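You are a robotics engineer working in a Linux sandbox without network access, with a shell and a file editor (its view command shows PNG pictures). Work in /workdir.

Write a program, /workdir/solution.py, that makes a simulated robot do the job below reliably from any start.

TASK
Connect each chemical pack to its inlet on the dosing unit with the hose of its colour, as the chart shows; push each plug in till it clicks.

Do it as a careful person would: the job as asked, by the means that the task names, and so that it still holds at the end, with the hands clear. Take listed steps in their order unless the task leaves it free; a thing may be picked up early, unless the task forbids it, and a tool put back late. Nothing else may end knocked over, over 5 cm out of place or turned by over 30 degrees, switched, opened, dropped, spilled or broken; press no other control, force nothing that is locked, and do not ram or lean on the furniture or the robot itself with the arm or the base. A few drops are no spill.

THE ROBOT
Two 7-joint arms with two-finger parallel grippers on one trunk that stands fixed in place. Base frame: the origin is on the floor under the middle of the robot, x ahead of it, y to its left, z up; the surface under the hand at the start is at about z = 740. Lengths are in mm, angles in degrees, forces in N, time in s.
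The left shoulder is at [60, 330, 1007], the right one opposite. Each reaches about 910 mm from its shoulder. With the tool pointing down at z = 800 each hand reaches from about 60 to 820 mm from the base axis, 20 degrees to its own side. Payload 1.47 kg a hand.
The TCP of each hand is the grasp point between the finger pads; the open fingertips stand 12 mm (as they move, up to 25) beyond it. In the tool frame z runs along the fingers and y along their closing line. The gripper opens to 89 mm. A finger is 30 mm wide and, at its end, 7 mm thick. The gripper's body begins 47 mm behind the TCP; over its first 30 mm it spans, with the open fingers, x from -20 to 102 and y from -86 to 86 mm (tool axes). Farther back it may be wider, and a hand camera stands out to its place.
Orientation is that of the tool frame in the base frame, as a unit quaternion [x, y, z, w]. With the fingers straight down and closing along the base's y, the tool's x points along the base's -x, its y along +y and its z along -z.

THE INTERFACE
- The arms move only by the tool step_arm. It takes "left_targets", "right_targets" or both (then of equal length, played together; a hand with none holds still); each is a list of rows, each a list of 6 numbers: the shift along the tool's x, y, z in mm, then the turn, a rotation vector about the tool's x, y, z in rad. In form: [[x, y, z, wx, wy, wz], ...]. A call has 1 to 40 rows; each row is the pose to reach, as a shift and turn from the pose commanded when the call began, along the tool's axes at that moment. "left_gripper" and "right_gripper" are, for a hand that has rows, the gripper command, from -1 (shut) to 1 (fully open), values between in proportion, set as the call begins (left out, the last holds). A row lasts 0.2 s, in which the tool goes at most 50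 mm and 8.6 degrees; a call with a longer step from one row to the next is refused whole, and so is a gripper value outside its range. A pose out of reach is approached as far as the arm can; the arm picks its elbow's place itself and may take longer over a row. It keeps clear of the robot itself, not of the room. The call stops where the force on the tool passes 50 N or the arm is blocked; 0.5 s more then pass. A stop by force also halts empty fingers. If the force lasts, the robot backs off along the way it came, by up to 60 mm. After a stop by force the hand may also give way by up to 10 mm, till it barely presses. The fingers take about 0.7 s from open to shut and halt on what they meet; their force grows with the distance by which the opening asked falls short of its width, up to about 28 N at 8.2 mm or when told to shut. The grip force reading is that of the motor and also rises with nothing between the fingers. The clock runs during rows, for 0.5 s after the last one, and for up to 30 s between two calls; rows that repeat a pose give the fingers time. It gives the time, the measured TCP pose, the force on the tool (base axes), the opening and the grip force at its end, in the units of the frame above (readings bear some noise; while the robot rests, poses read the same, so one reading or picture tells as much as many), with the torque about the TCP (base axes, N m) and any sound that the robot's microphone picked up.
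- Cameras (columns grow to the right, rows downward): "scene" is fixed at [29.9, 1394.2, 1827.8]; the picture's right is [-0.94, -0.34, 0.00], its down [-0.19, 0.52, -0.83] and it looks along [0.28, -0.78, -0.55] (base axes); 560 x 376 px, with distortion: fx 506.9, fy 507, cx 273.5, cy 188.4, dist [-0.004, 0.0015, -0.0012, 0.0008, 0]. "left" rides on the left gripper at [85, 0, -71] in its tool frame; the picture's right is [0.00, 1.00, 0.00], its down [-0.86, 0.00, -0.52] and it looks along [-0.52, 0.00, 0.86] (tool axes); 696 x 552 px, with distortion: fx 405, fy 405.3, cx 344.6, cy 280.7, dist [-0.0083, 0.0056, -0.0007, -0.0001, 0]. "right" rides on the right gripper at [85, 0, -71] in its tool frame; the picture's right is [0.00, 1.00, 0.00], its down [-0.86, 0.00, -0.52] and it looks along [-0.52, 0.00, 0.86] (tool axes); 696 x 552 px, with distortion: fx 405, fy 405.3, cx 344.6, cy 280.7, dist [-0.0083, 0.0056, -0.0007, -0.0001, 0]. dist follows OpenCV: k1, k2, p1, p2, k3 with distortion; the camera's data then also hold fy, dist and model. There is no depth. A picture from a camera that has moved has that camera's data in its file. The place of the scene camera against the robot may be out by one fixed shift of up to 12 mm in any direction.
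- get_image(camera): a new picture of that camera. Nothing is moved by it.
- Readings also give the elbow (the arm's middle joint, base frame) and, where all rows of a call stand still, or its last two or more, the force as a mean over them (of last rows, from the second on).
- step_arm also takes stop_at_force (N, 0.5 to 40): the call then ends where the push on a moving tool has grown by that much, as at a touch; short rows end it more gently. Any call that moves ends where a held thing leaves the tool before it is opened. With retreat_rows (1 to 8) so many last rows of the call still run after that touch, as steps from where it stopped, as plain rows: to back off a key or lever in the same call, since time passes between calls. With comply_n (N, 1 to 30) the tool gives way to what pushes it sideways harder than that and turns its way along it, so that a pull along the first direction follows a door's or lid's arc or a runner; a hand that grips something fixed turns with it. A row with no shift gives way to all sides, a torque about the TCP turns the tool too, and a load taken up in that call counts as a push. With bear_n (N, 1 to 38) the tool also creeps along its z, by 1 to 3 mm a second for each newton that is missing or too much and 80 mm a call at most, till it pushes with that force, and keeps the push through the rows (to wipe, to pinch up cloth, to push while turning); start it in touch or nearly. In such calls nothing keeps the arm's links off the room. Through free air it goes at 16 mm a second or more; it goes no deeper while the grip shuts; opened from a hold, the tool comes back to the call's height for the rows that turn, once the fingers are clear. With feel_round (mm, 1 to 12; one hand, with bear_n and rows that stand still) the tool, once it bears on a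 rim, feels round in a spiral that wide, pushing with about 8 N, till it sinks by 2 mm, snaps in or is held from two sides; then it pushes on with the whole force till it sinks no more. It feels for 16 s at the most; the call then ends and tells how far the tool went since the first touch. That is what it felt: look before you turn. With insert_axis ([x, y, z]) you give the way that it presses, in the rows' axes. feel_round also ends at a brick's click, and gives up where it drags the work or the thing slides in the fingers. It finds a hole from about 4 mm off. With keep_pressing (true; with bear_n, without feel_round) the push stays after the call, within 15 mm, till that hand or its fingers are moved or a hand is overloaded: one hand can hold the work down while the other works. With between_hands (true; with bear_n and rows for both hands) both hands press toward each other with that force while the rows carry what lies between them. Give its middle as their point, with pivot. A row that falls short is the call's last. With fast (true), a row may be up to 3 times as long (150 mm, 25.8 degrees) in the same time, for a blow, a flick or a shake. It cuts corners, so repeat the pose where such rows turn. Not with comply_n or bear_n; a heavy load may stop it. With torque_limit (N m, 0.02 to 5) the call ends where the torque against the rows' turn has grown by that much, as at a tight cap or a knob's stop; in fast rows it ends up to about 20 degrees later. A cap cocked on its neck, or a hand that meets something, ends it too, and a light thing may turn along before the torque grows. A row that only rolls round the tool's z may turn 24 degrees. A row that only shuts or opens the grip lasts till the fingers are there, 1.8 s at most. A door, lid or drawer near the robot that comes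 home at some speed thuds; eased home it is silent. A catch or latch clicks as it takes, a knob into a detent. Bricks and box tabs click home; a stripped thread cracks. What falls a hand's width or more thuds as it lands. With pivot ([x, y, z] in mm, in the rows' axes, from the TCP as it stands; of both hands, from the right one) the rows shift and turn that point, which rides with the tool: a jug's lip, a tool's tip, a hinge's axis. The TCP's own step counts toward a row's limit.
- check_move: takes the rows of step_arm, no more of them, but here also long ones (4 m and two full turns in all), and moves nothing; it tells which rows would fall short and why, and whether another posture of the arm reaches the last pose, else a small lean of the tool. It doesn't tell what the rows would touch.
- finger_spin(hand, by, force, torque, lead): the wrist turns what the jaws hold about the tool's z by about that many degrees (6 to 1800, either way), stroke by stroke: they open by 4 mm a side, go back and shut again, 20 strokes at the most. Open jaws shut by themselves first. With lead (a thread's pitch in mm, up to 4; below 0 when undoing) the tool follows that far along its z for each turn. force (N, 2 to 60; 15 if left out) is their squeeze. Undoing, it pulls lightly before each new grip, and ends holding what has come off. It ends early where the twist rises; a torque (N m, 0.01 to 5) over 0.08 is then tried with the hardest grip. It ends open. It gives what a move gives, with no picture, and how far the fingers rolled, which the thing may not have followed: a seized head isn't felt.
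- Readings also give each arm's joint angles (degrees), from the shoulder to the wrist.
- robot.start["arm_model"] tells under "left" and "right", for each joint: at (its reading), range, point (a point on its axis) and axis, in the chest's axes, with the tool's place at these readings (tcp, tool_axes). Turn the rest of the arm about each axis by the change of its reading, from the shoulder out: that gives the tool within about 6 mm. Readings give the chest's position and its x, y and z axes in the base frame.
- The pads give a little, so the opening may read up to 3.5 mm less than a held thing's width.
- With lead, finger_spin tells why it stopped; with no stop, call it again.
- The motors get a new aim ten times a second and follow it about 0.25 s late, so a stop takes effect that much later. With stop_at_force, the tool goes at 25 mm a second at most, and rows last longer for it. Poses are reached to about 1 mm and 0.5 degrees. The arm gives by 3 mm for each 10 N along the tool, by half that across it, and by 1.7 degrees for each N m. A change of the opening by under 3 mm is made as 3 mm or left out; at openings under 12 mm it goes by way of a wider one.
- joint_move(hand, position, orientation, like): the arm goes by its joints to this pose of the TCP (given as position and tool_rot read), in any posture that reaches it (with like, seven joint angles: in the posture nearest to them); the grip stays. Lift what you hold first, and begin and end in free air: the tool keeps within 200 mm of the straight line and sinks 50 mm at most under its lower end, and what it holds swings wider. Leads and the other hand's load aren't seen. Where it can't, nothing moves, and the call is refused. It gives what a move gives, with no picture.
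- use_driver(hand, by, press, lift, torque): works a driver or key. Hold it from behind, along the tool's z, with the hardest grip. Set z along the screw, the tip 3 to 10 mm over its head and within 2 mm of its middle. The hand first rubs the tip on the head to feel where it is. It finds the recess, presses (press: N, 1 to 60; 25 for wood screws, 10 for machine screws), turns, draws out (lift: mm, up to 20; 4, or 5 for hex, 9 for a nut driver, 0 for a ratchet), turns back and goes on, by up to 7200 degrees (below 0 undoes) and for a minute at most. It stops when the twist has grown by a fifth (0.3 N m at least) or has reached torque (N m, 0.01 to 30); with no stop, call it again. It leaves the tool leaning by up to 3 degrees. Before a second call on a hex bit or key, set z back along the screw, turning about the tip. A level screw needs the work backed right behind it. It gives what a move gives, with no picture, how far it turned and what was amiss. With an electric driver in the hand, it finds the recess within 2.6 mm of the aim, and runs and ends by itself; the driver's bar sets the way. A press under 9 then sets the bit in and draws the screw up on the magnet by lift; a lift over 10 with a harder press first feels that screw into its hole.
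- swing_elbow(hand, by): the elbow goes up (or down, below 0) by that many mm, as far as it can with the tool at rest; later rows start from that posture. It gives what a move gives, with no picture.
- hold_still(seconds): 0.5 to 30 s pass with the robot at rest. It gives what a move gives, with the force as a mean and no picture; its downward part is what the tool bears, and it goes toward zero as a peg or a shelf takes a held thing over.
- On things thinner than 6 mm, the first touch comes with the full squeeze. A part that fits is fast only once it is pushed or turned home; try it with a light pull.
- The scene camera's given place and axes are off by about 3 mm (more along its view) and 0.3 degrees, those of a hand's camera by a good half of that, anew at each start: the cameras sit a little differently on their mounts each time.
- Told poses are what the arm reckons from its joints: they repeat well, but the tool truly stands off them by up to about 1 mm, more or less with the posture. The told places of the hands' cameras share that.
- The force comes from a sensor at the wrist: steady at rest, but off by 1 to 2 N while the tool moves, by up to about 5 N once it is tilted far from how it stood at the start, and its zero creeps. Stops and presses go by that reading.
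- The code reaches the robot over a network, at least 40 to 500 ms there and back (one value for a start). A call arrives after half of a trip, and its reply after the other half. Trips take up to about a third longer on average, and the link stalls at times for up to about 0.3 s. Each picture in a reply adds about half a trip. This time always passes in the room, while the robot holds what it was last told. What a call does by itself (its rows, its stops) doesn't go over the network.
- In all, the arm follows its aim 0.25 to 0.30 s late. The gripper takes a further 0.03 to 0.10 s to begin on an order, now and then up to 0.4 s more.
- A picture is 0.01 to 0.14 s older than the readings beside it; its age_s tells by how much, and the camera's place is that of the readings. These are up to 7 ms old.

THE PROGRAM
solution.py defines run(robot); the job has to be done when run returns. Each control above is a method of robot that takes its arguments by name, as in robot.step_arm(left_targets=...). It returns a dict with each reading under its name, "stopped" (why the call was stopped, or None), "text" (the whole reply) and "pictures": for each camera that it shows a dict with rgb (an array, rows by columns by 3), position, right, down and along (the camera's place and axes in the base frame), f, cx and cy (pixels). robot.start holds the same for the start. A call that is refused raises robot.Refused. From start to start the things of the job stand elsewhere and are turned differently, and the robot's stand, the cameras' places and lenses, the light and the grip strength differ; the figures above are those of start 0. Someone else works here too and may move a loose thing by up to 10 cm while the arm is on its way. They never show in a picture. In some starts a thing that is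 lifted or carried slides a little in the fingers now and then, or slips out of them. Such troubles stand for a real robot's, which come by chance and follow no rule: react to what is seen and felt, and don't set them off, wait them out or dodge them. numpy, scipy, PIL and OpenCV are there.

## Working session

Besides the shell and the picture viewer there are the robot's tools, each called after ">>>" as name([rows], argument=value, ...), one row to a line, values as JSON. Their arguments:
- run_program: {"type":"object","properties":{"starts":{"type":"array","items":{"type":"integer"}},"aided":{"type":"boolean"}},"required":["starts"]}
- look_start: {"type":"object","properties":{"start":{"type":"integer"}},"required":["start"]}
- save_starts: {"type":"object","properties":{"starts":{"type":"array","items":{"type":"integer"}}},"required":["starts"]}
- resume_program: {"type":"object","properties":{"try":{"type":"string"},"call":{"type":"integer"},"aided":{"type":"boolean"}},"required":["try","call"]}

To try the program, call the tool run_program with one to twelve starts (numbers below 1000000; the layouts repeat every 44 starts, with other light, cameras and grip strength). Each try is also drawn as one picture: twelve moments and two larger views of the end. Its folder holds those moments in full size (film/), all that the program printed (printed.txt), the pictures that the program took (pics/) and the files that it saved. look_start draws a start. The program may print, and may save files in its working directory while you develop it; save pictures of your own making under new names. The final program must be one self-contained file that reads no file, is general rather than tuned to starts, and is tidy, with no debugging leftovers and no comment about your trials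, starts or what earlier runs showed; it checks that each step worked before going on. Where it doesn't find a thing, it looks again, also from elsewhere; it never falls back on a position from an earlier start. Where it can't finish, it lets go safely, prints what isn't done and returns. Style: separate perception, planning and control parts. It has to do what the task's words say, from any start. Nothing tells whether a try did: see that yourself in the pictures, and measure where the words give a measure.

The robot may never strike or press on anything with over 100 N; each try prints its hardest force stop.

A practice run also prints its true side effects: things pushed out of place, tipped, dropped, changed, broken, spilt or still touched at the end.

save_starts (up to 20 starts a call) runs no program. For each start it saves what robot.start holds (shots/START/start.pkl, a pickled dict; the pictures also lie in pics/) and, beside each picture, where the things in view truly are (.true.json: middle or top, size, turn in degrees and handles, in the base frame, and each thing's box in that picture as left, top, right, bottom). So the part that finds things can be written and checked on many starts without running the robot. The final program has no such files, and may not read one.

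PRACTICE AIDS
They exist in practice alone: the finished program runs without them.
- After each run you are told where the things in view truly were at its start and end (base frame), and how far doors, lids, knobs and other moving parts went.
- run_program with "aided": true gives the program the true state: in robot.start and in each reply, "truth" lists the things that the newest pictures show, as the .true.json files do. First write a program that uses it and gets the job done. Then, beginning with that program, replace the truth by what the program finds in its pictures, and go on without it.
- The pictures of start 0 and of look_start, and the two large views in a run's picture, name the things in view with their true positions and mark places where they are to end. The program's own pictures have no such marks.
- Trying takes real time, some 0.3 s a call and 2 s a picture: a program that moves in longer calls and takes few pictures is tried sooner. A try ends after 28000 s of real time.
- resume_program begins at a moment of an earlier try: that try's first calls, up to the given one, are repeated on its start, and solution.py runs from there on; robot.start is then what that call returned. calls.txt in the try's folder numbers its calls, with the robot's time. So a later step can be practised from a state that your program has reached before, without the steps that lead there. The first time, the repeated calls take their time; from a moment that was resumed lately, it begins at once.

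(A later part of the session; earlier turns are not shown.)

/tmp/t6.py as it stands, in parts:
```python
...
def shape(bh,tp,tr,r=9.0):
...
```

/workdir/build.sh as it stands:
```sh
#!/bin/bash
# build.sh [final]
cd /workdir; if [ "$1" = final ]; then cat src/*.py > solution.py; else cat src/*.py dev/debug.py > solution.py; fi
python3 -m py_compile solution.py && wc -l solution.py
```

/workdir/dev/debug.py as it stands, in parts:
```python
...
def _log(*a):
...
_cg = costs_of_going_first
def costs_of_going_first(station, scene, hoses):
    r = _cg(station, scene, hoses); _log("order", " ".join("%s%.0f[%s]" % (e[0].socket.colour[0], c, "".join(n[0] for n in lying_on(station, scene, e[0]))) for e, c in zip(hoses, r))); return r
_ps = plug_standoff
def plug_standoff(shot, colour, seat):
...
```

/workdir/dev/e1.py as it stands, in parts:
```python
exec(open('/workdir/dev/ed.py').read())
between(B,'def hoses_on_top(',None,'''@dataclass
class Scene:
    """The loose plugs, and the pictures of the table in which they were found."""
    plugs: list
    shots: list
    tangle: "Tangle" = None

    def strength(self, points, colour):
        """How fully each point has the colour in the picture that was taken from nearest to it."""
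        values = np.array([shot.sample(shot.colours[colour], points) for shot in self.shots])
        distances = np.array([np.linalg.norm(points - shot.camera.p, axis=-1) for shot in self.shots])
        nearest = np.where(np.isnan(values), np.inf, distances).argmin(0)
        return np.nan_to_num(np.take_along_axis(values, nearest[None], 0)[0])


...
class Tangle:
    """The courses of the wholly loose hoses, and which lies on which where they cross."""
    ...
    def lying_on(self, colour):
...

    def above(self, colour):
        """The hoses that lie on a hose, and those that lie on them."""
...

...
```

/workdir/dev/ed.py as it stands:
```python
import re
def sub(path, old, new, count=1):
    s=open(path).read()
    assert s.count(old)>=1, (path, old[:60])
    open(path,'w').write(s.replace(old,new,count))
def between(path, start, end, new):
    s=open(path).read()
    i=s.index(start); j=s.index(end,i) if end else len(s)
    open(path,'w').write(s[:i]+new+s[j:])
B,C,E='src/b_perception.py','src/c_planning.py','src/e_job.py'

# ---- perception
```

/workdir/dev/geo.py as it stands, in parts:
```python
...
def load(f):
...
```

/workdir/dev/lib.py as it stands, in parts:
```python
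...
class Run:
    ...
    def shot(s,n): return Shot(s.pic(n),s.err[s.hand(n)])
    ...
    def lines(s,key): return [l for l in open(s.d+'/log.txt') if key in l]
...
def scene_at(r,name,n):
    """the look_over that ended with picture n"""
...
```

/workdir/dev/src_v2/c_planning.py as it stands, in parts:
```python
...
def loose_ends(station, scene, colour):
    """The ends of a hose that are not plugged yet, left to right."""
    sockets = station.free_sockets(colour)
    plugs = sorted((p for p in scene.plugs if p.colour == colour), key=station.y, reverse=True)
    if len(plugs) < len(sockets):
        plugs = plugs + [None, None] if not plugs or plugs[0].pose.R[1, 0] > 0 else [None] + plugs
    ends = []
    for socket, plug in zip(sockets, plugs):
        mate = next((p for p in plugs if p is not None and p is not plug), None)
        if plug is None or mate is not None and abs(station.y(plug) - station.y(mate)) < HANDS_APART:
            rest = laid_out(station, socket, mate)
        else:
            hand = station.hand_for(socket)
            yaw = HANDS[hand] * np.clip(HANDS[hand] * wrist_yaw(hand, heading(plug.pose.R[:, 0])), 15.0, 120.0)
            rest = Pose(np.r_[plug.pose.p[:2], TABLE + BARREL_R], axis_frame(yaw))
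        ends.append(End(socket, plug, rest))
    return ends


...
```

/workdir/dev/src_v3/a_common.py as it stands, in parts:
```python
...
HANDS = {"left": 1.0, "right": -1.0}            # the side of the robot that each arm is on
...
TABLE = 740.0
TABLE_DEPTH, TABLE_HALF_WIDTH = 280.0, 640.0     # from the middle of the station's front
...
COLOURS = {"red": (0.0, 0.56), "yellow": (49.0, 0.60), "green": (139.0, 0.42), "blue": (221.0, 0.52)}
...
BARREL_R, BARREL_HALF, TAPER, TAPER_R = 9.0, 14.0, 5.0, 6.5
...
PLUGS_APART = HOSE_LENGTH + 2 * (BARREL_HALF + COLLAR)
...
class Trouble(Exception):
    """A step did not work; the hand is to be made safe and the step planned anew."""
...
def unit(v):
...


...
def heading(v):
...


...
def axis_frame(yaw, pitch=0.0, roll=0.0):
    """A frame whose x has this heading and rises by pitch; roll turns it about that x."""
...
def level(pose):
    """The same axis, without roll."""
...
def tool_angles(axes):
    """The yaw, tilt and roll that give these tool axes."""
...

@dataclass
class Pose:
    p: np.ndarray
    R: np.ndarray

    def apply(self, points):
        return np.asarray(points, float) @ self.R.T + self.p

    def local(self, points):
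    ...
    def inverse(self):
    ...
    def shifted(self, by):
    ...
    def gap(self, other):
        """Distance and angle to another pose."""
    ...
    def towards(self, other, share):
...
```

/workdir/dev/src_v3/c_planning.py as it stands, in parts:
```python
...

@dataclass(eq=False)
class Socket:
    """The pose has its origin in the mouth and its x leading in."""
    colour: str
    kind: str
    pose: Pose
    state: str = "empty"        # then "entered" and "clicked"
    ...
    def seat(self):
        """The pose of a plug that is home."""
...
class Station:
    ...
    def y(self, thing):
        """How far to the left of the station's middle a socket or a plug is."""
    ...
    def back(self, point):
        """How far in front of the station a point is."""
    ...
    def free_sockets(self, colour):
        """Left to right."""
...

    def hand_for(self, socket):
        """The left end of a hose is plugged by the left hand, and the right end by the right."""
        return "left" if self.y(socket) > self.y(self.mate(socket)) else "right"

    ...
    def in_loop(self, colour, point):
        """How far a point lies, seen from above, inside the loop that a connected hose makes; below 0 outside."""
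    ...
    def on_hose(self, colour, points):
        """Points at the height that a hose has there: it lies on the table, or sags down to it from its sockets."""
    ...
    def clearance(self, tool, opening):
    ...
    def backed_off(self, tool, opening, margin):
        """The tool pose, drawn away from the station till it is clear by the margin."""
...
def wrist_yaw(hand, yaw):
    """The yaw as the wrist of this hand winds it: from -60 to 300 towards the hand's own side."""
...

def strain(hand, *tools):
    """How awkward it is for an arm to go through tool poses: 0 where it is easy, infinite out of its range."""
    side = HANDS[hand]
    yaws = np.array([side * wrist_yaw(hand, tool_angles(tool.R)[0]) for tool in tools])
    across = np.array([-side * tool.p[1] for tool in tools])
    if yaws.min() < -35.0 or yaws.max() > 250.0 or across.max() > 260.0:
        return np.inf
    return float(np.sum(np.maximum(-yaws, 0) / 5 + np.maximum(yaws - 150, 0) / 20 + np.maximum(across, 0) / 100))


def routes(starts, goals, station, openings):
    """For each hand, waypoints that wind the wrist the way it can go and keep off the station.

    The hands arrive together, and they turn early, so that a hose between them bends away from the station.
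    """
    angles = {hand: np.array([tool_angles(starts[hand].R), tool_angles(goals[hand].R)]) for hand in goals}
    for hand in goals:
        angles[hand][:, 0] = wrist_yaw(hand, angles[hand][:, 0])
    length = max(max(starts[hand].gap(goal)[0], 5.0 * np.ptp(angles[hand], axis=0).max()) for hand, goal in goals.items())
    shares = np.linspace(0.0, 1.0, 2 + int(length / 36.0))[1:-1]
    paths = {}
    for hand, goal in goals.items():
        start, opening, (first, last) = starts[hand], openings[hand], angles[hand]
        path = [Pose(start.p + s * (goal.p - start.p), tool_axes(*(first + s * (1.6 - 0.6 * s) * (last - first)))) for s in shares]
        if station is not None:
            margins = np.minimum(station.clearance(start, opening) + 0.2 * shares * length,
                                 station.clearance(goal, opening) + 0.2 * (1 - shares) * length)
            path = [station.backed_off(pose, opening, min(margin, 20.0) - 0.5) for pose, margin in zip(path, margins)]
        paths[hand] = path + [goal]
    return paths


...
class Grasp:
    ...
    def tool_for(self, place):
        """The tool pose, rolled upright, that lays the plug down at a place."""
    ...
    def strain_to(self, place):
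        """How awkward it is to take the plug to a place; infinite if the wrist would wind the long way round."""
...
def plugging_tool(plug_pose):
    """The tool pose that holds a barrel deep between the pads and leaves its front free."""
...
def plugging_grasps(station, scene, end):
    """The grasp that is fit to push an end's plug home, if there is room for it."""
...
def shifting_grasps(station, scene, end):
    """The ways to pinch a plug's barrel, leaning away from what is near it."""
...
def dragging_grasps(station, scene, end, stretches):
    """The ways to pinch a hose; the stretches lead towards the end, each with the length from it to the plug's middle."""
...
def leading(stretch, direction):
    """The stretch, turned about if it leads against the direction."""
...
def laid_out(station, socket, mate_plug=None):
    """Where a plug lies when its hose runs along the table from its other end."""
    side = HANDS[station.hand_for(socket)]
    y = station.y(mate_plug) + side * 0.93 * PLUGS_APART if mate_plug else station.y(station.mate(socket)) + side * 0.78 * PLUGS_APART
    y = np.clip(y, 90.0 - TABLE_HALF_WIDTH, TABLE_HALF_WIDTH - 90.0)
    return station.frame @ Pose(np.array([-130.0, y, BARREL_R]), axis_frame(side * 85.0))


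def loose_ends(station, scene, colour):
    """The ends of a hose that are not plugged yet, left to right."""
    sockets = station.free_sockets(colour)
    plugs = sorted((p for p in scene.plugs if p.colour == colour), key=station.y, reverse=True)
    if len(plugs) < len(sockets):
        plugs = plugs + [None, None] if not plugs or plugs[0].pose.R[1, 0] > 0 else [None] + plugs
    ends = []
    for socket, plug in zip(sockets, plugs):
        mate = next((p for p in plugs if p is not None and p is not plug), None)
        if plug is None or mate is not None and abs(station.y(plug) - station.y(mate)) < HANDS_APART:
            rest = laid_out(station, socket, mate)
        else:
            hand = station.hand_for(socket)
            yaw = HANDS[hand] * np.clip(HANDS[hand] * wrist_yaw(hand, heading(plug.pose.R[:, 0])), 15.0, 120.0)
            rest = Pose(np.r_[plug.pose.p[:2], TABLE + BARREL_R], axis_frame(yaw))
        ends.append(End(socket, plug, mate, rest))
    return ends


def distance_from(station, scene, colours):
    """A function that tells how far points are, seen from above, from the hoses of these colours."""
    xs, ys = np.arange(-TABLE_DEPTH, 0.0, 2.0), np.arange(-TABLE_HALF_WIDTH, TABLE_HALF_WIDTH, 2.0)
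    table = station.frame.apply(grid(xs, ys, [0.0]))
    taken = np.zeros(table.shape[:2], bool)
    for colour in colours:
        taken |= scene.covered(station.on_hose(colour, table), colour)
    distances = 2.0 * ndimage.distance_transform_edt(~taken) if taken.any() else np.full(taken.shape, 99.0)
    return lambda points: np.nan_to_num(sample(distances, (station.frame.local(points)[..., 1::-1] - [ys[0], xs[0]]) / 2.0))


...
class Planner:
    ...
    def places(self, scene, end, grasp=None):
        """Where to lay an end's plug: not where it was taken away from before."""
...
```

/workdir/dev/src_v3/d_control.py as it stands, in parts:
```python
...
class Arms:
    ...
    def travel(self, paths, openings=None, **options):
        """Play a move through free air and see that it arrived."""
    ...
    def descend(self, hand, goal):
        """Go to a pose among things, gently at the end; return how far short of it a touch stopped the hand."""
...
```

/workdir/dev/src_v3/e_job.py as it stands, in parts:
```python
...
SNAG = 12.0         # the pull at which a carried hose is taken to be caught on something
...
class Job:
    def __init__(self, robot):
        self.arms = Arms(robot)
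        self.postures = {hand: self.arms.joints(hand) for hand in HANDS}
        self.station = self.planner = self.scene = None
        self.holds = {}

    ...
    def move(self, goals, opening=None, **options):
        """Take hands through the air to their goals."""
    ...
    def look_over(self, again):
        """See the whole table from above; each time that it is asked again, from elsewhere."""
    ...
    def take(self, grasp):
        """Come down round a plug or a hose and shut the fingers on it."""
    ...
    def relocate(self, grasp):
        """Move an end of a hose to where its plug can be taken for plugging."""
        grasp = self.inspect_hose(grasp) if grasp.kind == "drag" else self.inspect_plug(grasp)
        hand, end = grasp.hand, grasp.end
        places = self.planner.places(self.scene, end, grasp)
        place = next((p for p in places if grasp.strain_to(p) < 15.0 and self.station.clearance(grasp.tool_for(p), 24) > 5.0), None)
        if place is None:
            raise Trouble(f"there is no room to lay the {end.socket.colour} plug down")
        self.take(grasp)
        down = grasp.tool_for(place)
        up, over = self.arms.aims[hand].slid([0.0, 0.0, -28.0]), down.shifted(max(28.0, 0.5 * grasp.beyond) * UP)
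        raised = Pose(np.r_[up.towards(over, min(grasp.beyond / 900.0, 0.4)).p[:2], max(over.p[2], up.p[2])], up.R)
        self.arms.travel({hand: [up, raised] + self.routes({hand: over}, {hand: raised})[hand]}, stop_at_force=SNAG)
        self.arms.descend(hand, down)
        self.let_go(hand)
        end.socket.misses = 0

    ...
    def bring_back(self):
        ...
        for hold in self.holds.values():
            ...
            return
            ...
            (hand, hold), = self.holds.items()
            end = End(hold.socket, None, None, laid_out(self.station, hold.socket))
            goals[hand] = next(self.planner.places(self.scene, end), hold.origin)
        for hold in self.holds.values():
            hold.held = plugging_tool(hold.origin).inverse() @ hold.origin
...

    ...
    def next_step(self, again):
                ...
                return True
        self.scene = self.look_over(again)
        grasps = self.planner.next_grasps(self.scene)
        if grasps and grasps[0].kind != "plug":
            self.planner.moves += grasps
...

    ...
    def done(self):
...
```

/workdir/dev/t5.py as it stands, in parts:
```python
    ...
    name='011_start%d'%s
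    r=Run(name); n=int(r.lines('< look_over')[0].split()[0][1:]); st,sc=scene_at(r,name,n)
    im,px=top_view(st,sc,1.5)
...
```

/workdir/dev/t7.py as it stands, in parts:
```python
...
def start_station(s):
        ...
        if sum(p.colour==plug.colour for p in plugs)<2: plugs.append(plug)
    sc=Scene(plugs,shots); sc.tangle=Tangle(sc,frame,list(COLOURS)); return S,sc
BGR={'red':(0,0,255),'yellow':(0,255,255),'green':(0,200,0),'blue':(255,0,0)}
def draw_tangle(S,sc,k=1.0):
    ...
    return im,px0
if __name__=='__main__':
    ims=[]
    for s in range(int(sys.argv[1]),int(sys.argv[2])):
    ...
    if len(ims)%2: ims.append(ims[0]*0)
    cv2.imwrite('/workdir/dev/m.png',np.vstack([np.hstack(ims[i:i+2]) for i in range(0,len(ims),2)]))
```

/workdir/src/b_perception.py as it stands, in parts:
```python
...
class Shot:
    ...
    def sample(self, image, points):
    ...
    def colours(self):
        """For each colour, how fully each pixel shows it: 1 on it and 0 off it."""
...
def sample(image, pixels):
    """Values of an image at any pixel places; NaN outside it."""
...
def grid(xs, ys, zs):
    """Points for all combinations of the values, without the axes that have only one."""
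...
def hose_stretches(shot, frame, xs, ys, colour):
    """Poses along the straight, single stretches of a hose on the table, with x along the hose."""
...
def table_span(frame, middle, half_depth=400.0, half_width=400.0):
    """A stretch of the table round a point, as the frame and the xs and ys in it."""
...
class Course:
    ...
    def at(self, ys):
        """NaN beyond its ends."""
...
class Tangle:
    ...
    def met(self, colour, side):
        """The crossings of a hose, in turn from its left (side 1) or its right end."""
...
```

```bash
cd /workdir && python3 - <<'EOF'
import pickle
print({tuple(round(v) for v in pickle.load(open(f'/workdir/shots/{s}/start.pkl','rb'))['chest position']) for s in range(30)})
EOF
cat > dev/e2.py <<'EOF'
exec(open('/workdir/dev/ed.py').read())
sub(B,'''    shots: list
    tangle: "Tangle" = None
''','''    shots: list
''')
sub('src/a_common.py','''UP = np''','''SHOULDER, WRIST = np.array([60.0, 330.0, 1007.0]), 230.0     # the left one; how far the wrist is behind the TCP
UP = np''')
between(C,'def strain(hand','def routes(','''def strain(hand, *tools):
    """How awkward it is for an arm to go through tool poses: 0 where it is easy, infinite out of its range."""
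    side = HANDS[hand]
    yaws = np.array([side * wrist_yaw(hand, tool_angles(tool.R)[0]) for tool in tools])
    across = np.array([-side * tool.p[1] for tool in tools])
    folded = np.array([225.0 - np.linalg.norm(tool.apply(-WRIST * UP) - SHOULDER * [1, side, 1]) for tool in tools])
    if yaws.min() < -35.0 or yaws.max() > 250.0 or across.max() > 260.0 or folded.max() > 35.0:
        return np.inf
    return float(np.maximum([-yaws / 5, (yaws - 150) / 20, across / 100, folded / 8], 0.0).sum())


''')
between(C,'def distance_from(',None,'''class Layout:
    """The table as it was seen from above: the loose ends, how the hoses cross, and the room between them."""

    def __init__(self, station, scene):
        self.station, self.scene = station, scene
        self.tangle = Tangle(scene, station.frame, [c for c in COLOURS if len(station.free_sockets(c)) == 2])
        self.hoses = [ends for colour in COLOURS if (ends := loose_ends(station, scene, colour))]
        table = station.frame.apply(grid(np.arange(-TABLE_DEPTH, 0.0, 2.0), np.arange(-TABLE_HALF_WIDTH, TABLE_HALF_WIDTH, 2.0), [0.0]))
        self.distances = {}
        for colour in COLOURS:
            taken = scene.strength(station.on_hose(colour, table), colour) > 0.45
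            self.distances[colour] = 2.0 * ndimage.distance_transform_edt(~taken) if taken.any() else np.full(taken.shape, 99.0)

    def room(self, points, colours):
        """How far points of the station's frame are, seen from above, from the hoses of these colours."""
        cells = (points[..., 1::-1] + [TABLE_HALF_WIDTH, TABLE_DEPTH]) / 2.0
        return np.min([np.nan_to_num(sample(self.distances[colour], cells)) for colour in colours], axis=0, initial=99.0)

    def crowding(self, colour, middles, along):
        """How much the other hoses would hinder taking a plug at each of these places."""
        room = self.room(middles[:, None] + np.outer([-18.0, 0.0, 18.0], along), set(COLOURS) - {colour}).min(1)
        return (np.maximum(34.0 - room, 0.0) / 4.0) ** 2

    def knots(self, end):
        """The hoses that an end has to be lifted over, as its hose lies both on and under them."""
        colour, outermost = end.socket.colour, {}
        for crossing in self.tangle.met(colour, self.station.side(end.socket)):
            outermost.setdefault(crossing.under if crossing.top == colour else crossing.top, crossing)
        return {other for other, crossing in outermost.items() if crossing.top == colour and other in self.tangle.above(colour)}


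@dataclass
class Place:
    """Where to lay a plug, how high to lift it on the way, and whether that takes a knot out."""
    pose: Pose
    cost: float
    lift: float
    unties: bool


def moved_hose(points, grasp, beyond, middles, yaw):
    """Where a hose lies once its plug was laid at each of the middles; all in the station's frame.

    The points lead from its other plug to the one that is moved. Near the grasp the hose
    goes with the hand, and farther off it only slides along.
    """
    far = np.linalg.norm(points - grasp.p, axis=1)
    points, far = points[:far.argmin() + 1], far[:far.argmin() + 1]
    axes = axis_frame(yaw)
    grips = middles - beyond * axes[:, 0]
    carried = grips[:, None] + grasp.local(points) @ axes.T
    slides = np.linalg.norm(grips - points[0], axis=1) - far[0]
    slid = points + slides[:, None, None] * unit(grasp.p - points[0] + 1e-3)
    lag = np.interp(far, [0.0, 70.0, 260.0, 340.0], [0.0, 0.1, 0.9, 1.0]) * np.clip((far[0] - 120.0) / 200.0, 0.0, 1.0)
    outer = np.linspace(grips, middles + BARREL_HALF * axes[:, 0], 2 + int(beyond / 12.0), axis=1)
    return np.concatenate([carried + lag[:, None] * (slid - carried), outer], axis=1)


def sides_taken(hoses, course):
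    """On which side of a course each hose, given by points, is at the first and at the last point beside it."""
    offsets = np.nan_to_num(hoses[..., 0] - course.at(hoses[..., 1]))
    return [np.sign(np.take_along_axis(o, (o != 0).argmax(-1)[..., None], -1)[..., 0]) for o in (offsets, offsets[..., ::-1])]


def upheaval(layout, grasp, middles, yaw):
    """What a move to each of the middles does to the rest: its cost, whether it crosses a hose, and whether it unties one."""
    station, tangle, end, colour = layout.station, layout.tangle, grasp.end, grasp.end.socket.colour
    costs, crosses, unties = np.zeros(len(middles)), np.zeros(len(middles), bool), np.zeros(len(middles), bool)
    if colour not in tangle.courses:
        return costs, crosses, unties
    course, side = tangle.courses[colour], station.side(end.socket)
    before = np.c_[course.xs, course.ys, np.full(len(course.xs), BARREL_R)][::int(side)]
    before = before[np.linspace(0, len(before) - 1, 48).astype(int)]
    after = moved_hose(before, level(station.frame.inverse() @ grasp.thing), grasp.beyond, middles, yaw)
    for other in set(tangle.courses) - {colour}:
        pushed, lifted = (a * b < 0 for a, b in zip(sides_taken(before, tangle.courses[other]), sides_taken(after, tangle.courses[other])))
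        on_top = next((c.top == colour for c in tangle.met(colour, side) if other in (c.top, c.under)), False)
        knotted = other in tangle.above(colour)
        costs += 12.0 * pushed + lifted * ((-30.0 if knotted else 0.0) if on_top else (45.0 if knotted else 3.0))
        crosses |= lifted
        unties |= lifted & on_top & knotted
    for plug in (p for p in layout.scene.plugs if p.colour != colour):
        near = [np.linalg.norm(points - station.frame.local(plug.pose.p), axis=-1).min(-1) for points in (before, after)]
        costs += np.interp(near[1], [14.0, 32.0], [7.0, 0.0]) - np.interp(near[0], [14.0, 32.0], [7.0, 0.0])
    tails, tail = after[:, 1], before[1]
    costs += np.minimum(layout.crowding(colour, tails, unit(before[2] - before[0])), 5.0) + np.linalg.norm(tails - tail, axis=1) / 40.0
    costs += np.maximum(min(tail[0], 45.0 - TABLE_DEPTH) - tails[:, 0], 0.0) / 1.5 + np.maximum(tails[:, 0] - max(tail[0], -80.0), 0.0) / 4.0
    costs += np.maximum(np.abs(tails[:, 1]) - max(abs(tail[1]), TABLE_HALF_WIDTH - 90.0), 0.0) / 2.0
    return costs, crosses, unties


def free_places(layout, end, spoilt, grasp=None):
    """Places where an end's plug can lie to be taken for plugging, the best first.

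    They are away from other hoses and from the spoilt spots, and the way there does not lead over a connected hose.
    """
    station, colour, hand = layout.station, end.socket.colour, layout.station.hand_for(end.socket)
    near = station.frame.inverse() @ end.rest
    ys = near.p[1] + np.arange(-160.0, 161.0, 8.0)
    middles = grid(np.arange(50.0 - TABLE_DEPTH, -70.0, 8.0), ys[np.abs(ys) < TABLE_HALF_WIDTH - 60.0], [BARREL_R]).reshape(-1, 3)
    if station.mate(end.socket).state != "empty":
        middles = middles[np.linalg.norm(middles - station.frame.local(station.mate(end.socket).pose.p), axis=1) < 0.85 * PLUGS_APART]
    fixed = np.linalg.norm(middles - near.p, axis=1) / 20.0
    for spot in spoilt:
        fixed += 10.0 * (np.linalg.norm(middles - station.frame.local(spot), axis=1) < 32.0)
    start, beyond = (station.frame.inverse() @ grasp.thing, grasp.beyond) if grasp else (near, 0.0)
    ways = np.linspace(start.p, middles - beyond * near.R[:, 0], 30)
    others = set(COLOURS) - {colour}
    passes = layout.room(ways, others).min(0) < 10.0
    fixed += 12.0 * (layout.room(ways, [c for c in others if not station.free_sockets(c)] or others).min(0) < 6.0) * any(
        not station.free_sockets(c) for c in others)
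    options, yaw = [], easy_yaw(hand, start) if end.plug and end.rest.gap(end.plug.pose)[0] < 30.0 else heading(near.R[:, 0])
    for change in (0.0, -15.0, 15.0, -30.0):
        axes = axis_frame(yaw + HANDS[hand] * change)
        costs, crosses, unties = upheaval(layout, grasp, middles, heading(axes[:, 0])) if grasp else np.zeros((3, len(middles)))
        costs = costs + fixed + abs(change) / 8.0 * (1.0 + beyond / 100.0) + layout.crowding(colour, middles, axes[:, 0])
        lifts = np.maximum(np.select([crosses > 0, passes], [75.0, 45.0], 28.0), beyond * (0.45 if end.plug else 0.7))
        options += zip(costs, middles, [axes] * len(middles), lifts, unties)
    for cost, middle, axes, lift, unties in sorted(options, key=lambda option: option[0])[:600]:
        pose = station.frame @ Pose(middle, axes)
        tool = plugging_tool(pose)
        if strain(hand, tool) < 3.0 and station.clearance(tool, 2 * BARREL_R + 6.0) > 16.0 and (
                grasp is None or grasp.strain_to(pose) < 15.0 and station.clearance(grasp.tool_for(pose), 24) > 5.0):
            return Place(pose, cost, lift, bool(unties))
    return None


# --------------------------------------------------------------------------- what to do next

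def hindrance(layout, first, later):
    """How much it hinders that the hose of the first ends is connected before that of the later ones.

    The first one throws off what lies on it and may brush what lies farther out; its loop
    covers the later one's plugs or is caught by them, and their hose has to get round it.
    """
    station, colour = layout.station, first[0].socket.colour
    backs = [np.mean([station.back((end.plug.pose if end.plug else end.rest).p) for end in ends]) for ends in (first, later)]
    cost = max(backs[1] - backs[0], 0.0) / 20.0 + 100.0 * (later[0].socket.colour in layout.tangle.lying_on(colour))
    cost += 30.0 * (len(later) < len(first))
    legs = [station.y(first[0].socket), station.y(station.mate(first[0].socket))]
    for end in (end for end in later if end.plug):
        inside = station.in_loop(colour, end.plug.pose.p)
        cost += 4.0 * (abs(inside) < 25.0) + 3.0 * (inside > 0.0 > station.in_loop(colour, end.socket.seat.p))
        there, mate, side = station.y(end.socket), station.y(station.mate(end.socket)), station.side(end.socket)
        detours = [abs(leg - there) + abs(leg - mate) for leg in legs if side * there < side * leg < side * station.y(end.plug)]
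        cost += max([0.0] + [detour - 0.85 * PLUGS_APART for detour in detours]) / 60.0
    return cost


def costs_of_going_first(layout):
    """For each hose with a loose end, the hindrance of the best order that begins with it."""
    pairs = [[hindrance(layout, first, later) for later in layout.hoses] for first in layout.hoses]
    orders = {order: sum(pairs[i][j] for i, j in itertools.combinations(order, 2)) for order in itertools.permutations(range(len(pairs)))}
    return [min(cost for order, cost in orders.items() if order[0] == i) for i in range(len(pairs))]


def is_astray(station, end):
    """Whether an end has to be moved whatever else is done."""
    if end.plug is None or end.rest.gap(end.plug.pose)[0] > 30.0 or station.back(end.plug.pose.p) > TABLE_DEPTH - 14.0:
        return True
    tool = plugging_tool(end.plug.pose)
    return strain(station.hand_for(end.socket), tool) > 10.0 or station.clearance(tool, 2 * BARREL_R + 6.0) < 4.0


class Planner:
    """Chooses the grasps of the next step, and does not repeat moves that did not help."""

    def __init__(self, station):
        self.station = station
        self.layout = None
        self.moves = []

    def price(self, grasp):
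        if grasp.kind == "plug":
            return grasp.cost + 40.0 * max(grasp.end.socket.misses - 1, 0)
        like = [g for g in self.moves if g.kind == grasp.kind and g.end.socket is grasp.end.socket and g.thing.gap(grasp.thing)[0] < 20.0]
        return grasp.cost + 8.0 + sum(6.0 + 4.0 * (g.tool.gap(grasp.tool)[1] < 5.0) for g in like)

    def best(self, grasps):
        return min((grasp for grasp in grasps if grasp and np.isfinite(grasp.cost)), key=self.price, default=None)

    def place(self, end, grasp=None):
        """Where to lay an end's plug: not where it was taken away from before."""
        spoilt = [g.end.plug.pose.p for g in self.moves + [grasp] if g and g.end.plug and g.end.socket is end.socket]
        return best_place(self.layout, end, spoilt, grasp)

    def stretches_to(self, end):
        """The bare stretches of an end's hose, as dragging_grasps takes them."""
        station, scene, colour = self.station, self.layout.scene, end.socket.colour
        stretches = [s for shot in scene.shots
                     for s in hose_stretches(shot, *table_span(station.frame, shot.camera.p, half_width=300.0), colour)]
        if end.plug:
            return [(leading(s, end.plug.pose.p - s.p), s.gap(end.plug.pose)[0]) for s in stretches]
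        mate = station.mate(end.socket)
        known = [mate.seat] if mate.state != "empty" else [p.pose for p in scene.plugs if p.colour == colour]
        origin = min(known or stretches, key=lambda pose: station.side(end.socket) * pose.p[1], default=None)
        return [(leading(s, s.p - origin.p), max(PLUGS_APART - s.gap(origin)[0], 60.0)) for s in stretches]

    def moving_grasp(self, end):
        """The best grasp to move an end to a better place: by its plug if that is easy, else by its hose."""
        station, scene = self.station, self.layout.scene
        grasp = self.best(shifting_grasps(station, scene, end)) if end.plug else None
        if grasp is None or self.price(grasp) > 20.0:
            grasp = self.best([grasp] + dragging_grasps(station, scene, end, self.stretches_to(end)))
        return grasp

    def grasp_for(self, end):
        """The grasp that plugs an end, or the one that moves it if it lies badly for that; or None."""
        grasp = None if is_astray(self.station, end) else self.best(plugging_grasps(self.station, self.layout.scene, end))
        return grasp if grasp and self.price(grasp) < 12.0 else self.best([grasp, self.moving_grasp(end)])

    def move_price(self, grasp):
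        """The price of a grasp together with that of the place that it leads to."""
        place = None if grasp.kind == "plug" else self.place(grasp.end, grasp)
        return self.price(grasp) + (0.0 if grasp.kind == "plug" else place.cost if place else 100.0)

    def tidying(self, grasps):
        """The best move that brings in an end that is astray, or takes a knot out; None if there is no good one."""
        moves = []
        for end, grasp in grasps.items():
            astray = is_astray(self.station, end)
            if not astray and self.layout.knots(end):
                grasp = self.moving_grasp(end)
            elif not astray:
                continue
            place = grasp and self.place(end, grasp)
            if place and (astray or place.unties):
                moves.append((self.price(grasp) + place.cost - 60.0 * (end.plug is None), grasp))
        cost, grasp = min(moves, key=lambda move: move[0], default=(np.inf, None))
        return grasp if cost < 58.0 else None

    def next_grasps(self, scene):
        """One grasp that moves an end, or else the grasps that connect a hose; none if there are none.

        Tidying comes first, as connected hoses would make it harder. A hose of which much hangs
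        over the table's edge is first plugged by its other end, so that it cannot fall.
        """
        self.layout = layout = Layout(self.station, scene)
        grasps = {end: self.grasp_for(end) for ends in layout.hoses for end in ends}
        for ends in (ends for ends in layout.hoses if len(ends) == 2):
            for lost, other in (ends, ends[::-1]):
                if lost.plug is None and (not grasps[lost] or grasps[lost].beyond > 190.0) and grasps[other] and grasps[other].kind == "plug":
                    return [grasps[other]]
        if grasp := self.tidying(grasps):
            return [grasp]
        steps = []
        for ends, cost in zip(layout.hoses, costs_of_going_first(layout)):
            found = sorted(((self.move_price(grasps[end]), grasps[end]) for end in ends if grasps[end]), key=lambda pair: pair[0])
            moves = [grasp for _, grasp in found if grasp.kind != "plug"]
            cost += sum(price for price, _ in found) / 2 + 70.0 * (len(found) < len(ends))
            steps += [(cost, moves[:1] or [grasps[end] for end in ends if grasps[end]])] if found else []
        return min(steps, key=lambda step: step[0], default=(0.0, []))[1]
''')
sub(C,'''def free_places(layout, end, spoilt, grasp=None):
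    """Places where an end's plug can lie to be taken for plugging, the best first.

    They are away from other hoses and from the spoilt spots, and the way there does not lead over a connected hose.
''','''def best_place(layout, end, spoilt, grasp=None):
    """Where an end's plug can best lie to be taken for plugging; None if there is no room.

    That is away from other hoses and from the spoilt spots, and the way there does not lead over a connected hose.
''')
sub(C,'''    passes = layout.room(ways, others).min(0) < 10.0
    fixed += 12.0 * (layout.room(ways, [c for c in others if not station.free_sockets(c)] or others).min(0) < 6.0) * any(
        not station.free_sockets(c) for c in others)
''','''    passes = layout.room(ways, others).min(0) < 10.0
    fixed += 12.0 * (layout.room(ways, others - set(layout.tangle.courses)).min(0) < 6.0)
''')
sub(C,'''        return np.min([np.nan_to_num(sample(self.distances[colour], cells)) for colour in colours], axis=0, initial=99.0)
''','''        return np.min([np.full(cells.shape[:-1], 99.0)] + [sample(self.distances[colour], cells) for colour in colours], axis=0)
''')
sub(C,'''        cells = (points[..., 1::-1] + [TABLE_HALF_WIDTH, TABLE_DEPTH]) / 2.0
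''','''        size = np.array([TABLE_HALF_WIDTH, TABLE_DEPTH / 2])
        cells = np.clip((points[..., 1::-1] + [TABLE_HALF_WIDTH, TABLE_DEPTH]) / 2.0, 0.0, size - 1.0)
''')
sub(C,'''    def hand_for(self, socket):
''','''    def side(self, socket):
        """1 for the left one of a hose's sockets, -1 for the right one."""
        return HANDS[self.hand_for(socket)]

    def hand_for(self, socket):
''')
sub(C,"    side = HANDS[station.hand_for(socket)]\n","    side = station.side(socket)\n")
sub(C,'''            hand = station.hand_for(socket)
            yaw = HANDS[hand] * np.clip(HANDS[hand] * wrist_yaw(hand, heading(plug.pose.R[:, 0])), 15.0, 120.0)
            rest = Pose(np.r_[plug.pose.p[:2], TABLE + BARREL_R], axis_frame(yaw))
''','''            rest = Pose(np.r_[plug.pose.p[:2], TABLE + BARREL_R], axis_frame(easy_yaw(station.hand_for(socket), plug.pose)))
''')
sub(C,'''def loose_ends(''','''def easy_yaw(hand, pose):
    """The heading nearest to that of a pose at which this hand takes a plug with ease."""
    return HANDS[hand] * np.clip(HANDS[hand] * wrist_yaw(hand, heading(pose.R[:, 0])), 15.0, 120.0)


def loose_ends(''')
sub(C,'''@dataclass
class End:
    """A loose end of a hose: its socket, the hose's loose plugs if they are in sight, and about where its own ought to lie."""
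    socket: Socket
    plug: Plug
    mate: Plug
''','''@dataclass(eq=False)
class End:
    """A loose end of a hose: its socket, its plug if that is in sight, and about where the plug ought to lie."""
    socket: Socket
    plug: Plug
''')
sub(C,"End(socket, plug, mate, rest)","End(socket, plug, rest)")
between(E,"        places = self.planner.places(self.scene, end, grasp)","        self.arms.descend(hand, down)",'''        place = self.planner.place(end, grasp)
        if place is None:
            raise Trouble(f"there is no room to lay the {end.socket.colour} plug down")
        self.take(grasp)
        down = grasp.tool_for(place.pose)
        up, over = self.arms.aims[hand].slid([0.0, 0.0, -28.0]), down.shifted(place.lift * UP)
        raised = Pose(np.r_[up.towards(over, min(grasp.beyond / 900.0, 0.4)).p[:2], max(over.p[2], up.p[2])], up.R)
        raised, over = (self.station.backed_off(pose, 18, 2.0) for pose in (raised, over))
        self.arms.travel({hand: [up, raised] + self.routes({hand: over}, {hand: raised})[hand] + [down.shifted(20.0 * UP)]}, stop_at_force=SNAG)
''')
sub(E,'''            end = End(hold.socket, None, None, laid_out(self.station, hold.socket))
            goals[hand] = next(self.planner.places(self.scene, end), hold.origin)
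''','''            place = self.planner.place(End(hold.socket, None, laid_out(self.station, hold.socket)))
            goals[hand] = place.pose if place else hold.origin
''')
sub(E,'''        self.scene = self.look_over(again)
        grasps = self.planner.next_grasps(self.scene)
''','''        grasps = self.planner.next_grasps(self.look_over(again))
''')
sub(E,"self.station = self.planner = self.scene = None","self.station = self.planner = None")
between('dev/debug.py',"def costs_of_going_first(station","_ps = plug",'''def costs_of_going_first(layout):
    r = _cg(layout); _log("order", " ".join("%s%.0f" % (e[0].socket.colour[0], c) for e, c in zip(layout.hoses, r))); return r
_ti = Tangle.__init__
def _ti2(self, *a):
    _ti(self, *a); _log("tangle", " ".join("%s/%s@%.0f" % (c.top[0], c.under[0], c.y) for c in self.crossings))
Tangle.__init__ = _ti2
_rl = Job.relocate
_pl = Planner.place
def _pl2(self, end, grasp=None):
    r = _pl(self, end, grasp)
    _log("   . place", end.socket.colour, end.socket.kind, grasp and grasp.kind, grasp and self.price(grasp), r and (r.pose, float(r.cost), float(r.lift), r.unties)); return r
Planner.place = _pl2
''')
sub('dev/t7.py',"sc=Scene(plugs,shots); sc.tangle","sc=Scene(plugs,shots); sc.tangle")
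EOF
python3 dev/e2.py && ./build.sh
cat > dev/t4.py <<'EOF'
exec(open('/workdir/dev/t7.py').read().split("if __name__=='__main__':\n    ims")[0])
ims=[]
for arg in sys.argv[1:]:
    if ':' in arg:
        name,k=arg.split(':'); r=Run(name); n=int(r.lines('< look_over')[int(k)].split()[0][1:]); st,sc=scene_at(r,name,n)
    else: st,sc=start_station(int(arg))
    pl=Planner(st); t=time.time(); gs=pl.next_grasps(sc); t1=time.time()-t
    sc.tangle=pl.layout.tangle; im,px=draw_tangle(st,sc); txt=''
    for ends in pl.layout.hoses:
        for e in ends:
            g=pl.grasp_for(e)
            if pl.layout.knots(e): g=pl.moving_grasp(e)
            if g is None: txt+=' NONE'+e.socket.colour; continue
            if g.kind!='plug':
                p=pl.place(e,g); cv2.circle(im,px(g.thing.p),12,(0,0,0),2)
                txt+=' %s%s:%s%.0f+%.0f%s'%(e.socket.colour[0],st.hand_for(e.socket)[0].upper(),g.kind[0],pl.price(g),p.cost if p else 999,'U' if p and p.unties else '')
                if p:
                    cv2.arrowedLine(im,px((e.plug.pose if e.plug else g.thing).p),px(p.pose.p),(255,0,255),2); cv2.line(im,px(p.pose.apply([-25,0,0])),px(p.pose.apply([25,0,0])),(0,0,0),2)
                    if e is gs[0].end and e.socket.colour in sc.tangle.courses:
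                        c=sc.tangle.courses[e.socket.colour]; b=np.c_[c.xs,c.ys,np.full(len(c.xs),9.)][::int(st.side(e.socket))][::12]
                        q=st.frame.inverse()@p.pose
                        a=moved_hose(b,level(st.frame.inverse()@g.thing),g.beyond,q.p[None],heading(q.R[:,0]))[0]
                        for v in st.frame.apply(a): cv2.circle(im,px(v),2,(255,255,255),-1); cv2.circle(im,px(v),3,(0,0,0),1)
    for g in gs: cv2.circle(im,px(g.thing.p),20,(0,0,255),2)
    print(arg,txt,[(g.kind,g.end.socket.colour,g.hand) for g in gs],'%.1f s'%t1)
    cv2.putText(im,arg,(110,290),0,.8,(255,0,255),2)
    ims.append(cv2.resize(im[:300,100:1180],None,fx=.68,fy=.68,interpolation=cv2.INTER_AREA))
if len(ims)%2: ims.append(ims[0]*0)
cv2.imwrite('/workdir/dev/m.png',np.vstack([np.hstack(ims[i:i+2]) for i in range(0,len(ims),2)]))
EOF
python3 dev/t4.py 011_start1:0 011_start5:0 011_start5:1 011_start21:0 011_start21:2 011_start21:5 011_start28:0 0 8 23
```

```text
{(0, 0, 1007)}
2091 solution.py
011_start1:0  yL:s11+1 yR:s11+-25U gL:s11+17 bL:d22+0 [('shift', 'yellow', 'right')] 0.8 s
011_start5:0  rL:s9+15 rR:s8+7 yL:s8+-16U yR:d24+2 [('drag', 'yellow', 'right')] 0.8 s
011_start5:1  rL:s10+17 yL:s8+-18U yR:d38+-21U [('shift', 'yellow', 'left')] 1.4 s
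011_start21:0  rL:s8+3 rR:s10+-5 yL:s8+7 yR:d28+-26U NONEgreen gR:s9+5 [('drag', 'yellow', 'left')] 1.3 s
011_start21:2  rL:s8+6 rR:d31+-6 yR:d28+-27U gL:d35+71 [('plug', 'red', 'left')] 1.2 s
011_start21:5  yL:d24+-27U yR:s10+-27U gL:d35+28 bL:s10+6 [('shift', 'yellow', 'right')] 1.4 s
011_start28:0  rL:d27+9 rR:s8+7 yL:s8+-1 gL:d32+53 gR:s8+-15U [('shift', 'green', 'right')] 1.3 s
0  rL:d25+5 yR:d26+4 gL:s8+2 gR:s10+3 [('shift', 'green', 'left')] 1.2 s
8  yR:d24+7 gR:s10+2 [('shift', 'green', 'right')] 0.7 s
23  rL:d25+14 yL:s10+7 yR:d26+11 gR:d24+14 [('drag', 'green', 'right')] 1.4 s
```

View /workdir/dev/m.png

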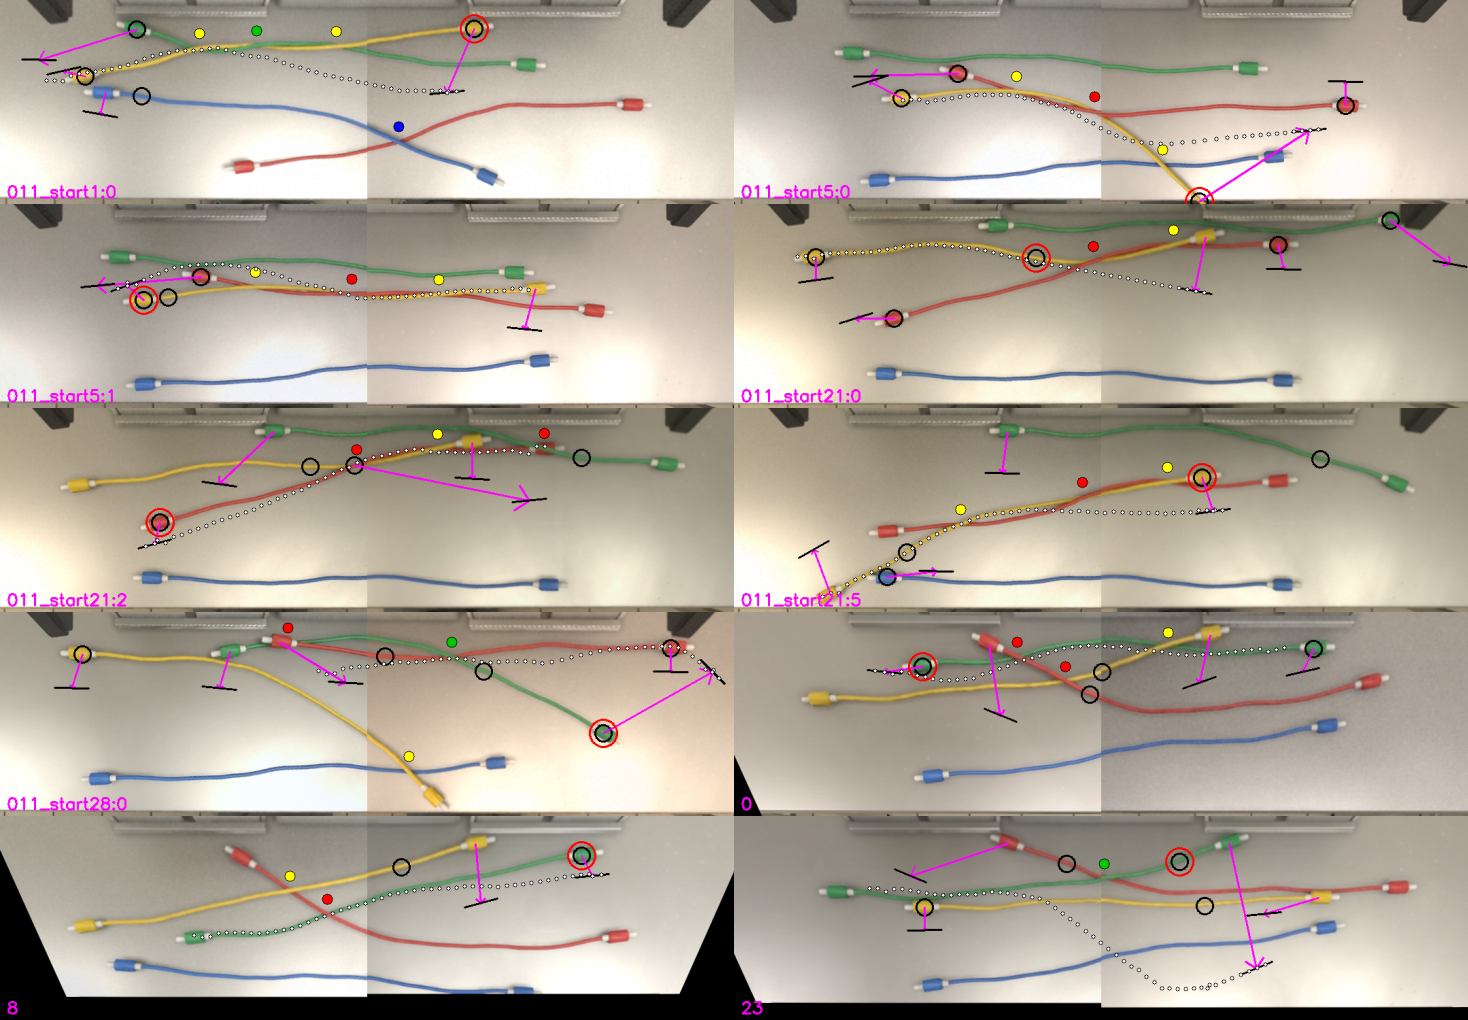

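```bash
cd /workdir && cat > dev/e3.py <<'EOF'
exec(open('/workdir/dev/ed.py').read())
between(C,'def sides_taken(','def upheaval(','''def outer_offsets(hoses, course):
    """How far beside a course each hose, given by points, is at the first and at the last point along it."""
    offsets = np.nan_to_num(hoses[..., 0] - course.at(hoses[..., 1]))
    return [np.take_along_axis(o, (o != 0).argmax(-1)[..., None], -1)[..., 0] for o in (offsets, offsets[..., ::-1])]


''')
between(C,'    for other in set(tangle.courses) - {colour}:','    for plug in (p for p in layout.scene','''    pinned = any(c.under == colour and side * (c.y - station.frame.local(grasp.thing.p)[1]) > 0 for c in tangle.crossings)
    costs += 12.0 * pinned
    for other in set(tangle.courses) - {colour}:
        (tail, head), (tails, heads) = (outer_offsets(points, tangle.courses[other]) for points in (before, after))
        lifted, knotted = head * heads < 0, other in tangle.above(colour)
        if not next((c.top == colour for c in tangle.met(colour, side) if other in (c.top, c.under)), False):
            costs += lifted * (80.0 if knotted else 3.0)
        elif knotted and not pinned and grasp.beyond < 130.0:
            unties |= lifted & (np.abs(heads) > 25.0)
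        costs += 12.0 * (tail * tails < 0)
        crosses |= lifted
    costs -= 30.0 * unties
''')
sub(C,"    for change in (0.0, -15.0, 15.0, -30.0):","    for change in (0.0, -15.0, 15.0, -30.0, -45.0):")
sub(C,"key=lambda option: option[0])[:600]:","key=lambda option: option[0])[:1500]:")
sub(C,"return grasp if cost < 58.0 else None","return grasp if cost < 80.0 else None")
sub(C,'''                if lost.plug is None and (not grasps[lost]''','''                if layout.hangs(lost) and (not grasps[lost]''')
sub(C,"60.0 * (end.plug is None)","60.0 * self.layout.hangs(end)")
sub(C,'''    def knots(self, end):''','''    def hangs(self, end):
        """Whether an end is out of sight because its hose runs over the table's edge."""
        distances = self.distances[end.socket.colour]
        return end.plug is None and min(distances[0].min(), distances[:, [0, -1]].min()) < 6.0

    def knots(self, end):''')
sub(C,'''            place = grasp and self.place(end, grasp)
            if place and (astray or place.unties):
                moves.append((self.price(grasp) + place.cost - 60.0 * self.layout.hangs(end), grasp))
''','''            place = grasp and self.place(end, grasp)
            if place and (astray or place.unties):
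                moves.append((self.price(grasp) + place.cost - 60.0 * self.layout.hangs(end), grasp))
''')
EOF
python3 dev/e3.py && ./build.sh && python3 dev/t4.py 011_start5:1 011_start21:0 011_start21:2 011_start21:5 011_start28:0 23 10 13 29 18
```

```text
2101 solution.py
011_start5:1  rL:s10+17 yL:s8+2 yR:d38+13 [('plug', 'blue', 'left'), ('plug', 'blue', 'right')] 1.7 s
011_start21:0  rL:s8+3 rR:s10+-5 yL:s8+7 yR:d28+16 NONEgreen gR:s9+5 [('shift', 'red', 'right')] 1.3 s
011_start21:2  rL:s8+6 rR:d31+6 yR:d28+15 gL:d35+100 [('drag', 'red', 'right')] 1.5 s
011_start21:5  yL:d24+-27U yR:s10+-27U gL:d35+28 bL:s10+6 [('shift', 'yellow', 'right')] 1.5 s
011_start28:0  rL:d27+9 rR:s8+7 yL:s8+-1 gL:d32+100 gR:s8+4 [('shift', 'yellow', 'left')] 1.3 s
23  rL:d25+14 yL:s10+7 yR:d26+11 gR:d24+14 [('drag', 'green', 'right')] 1.4 s
10  rL:d26+15 gR:s11+2 [('shift', 'green', 'right')] 0.8 s
13  rL:d28+20 yL:s9+6 gR:s9+5 bL:d23+2 [('shift', 'green', 'right')] 1.1 s
29  rL:d30+15 gR:s11+2 bL:d28+2 [('shift', 'green', 'right')] 1.1 s
18  yL:s8+4 [('shift', 'yellow', 'left')] 0.5 s
```

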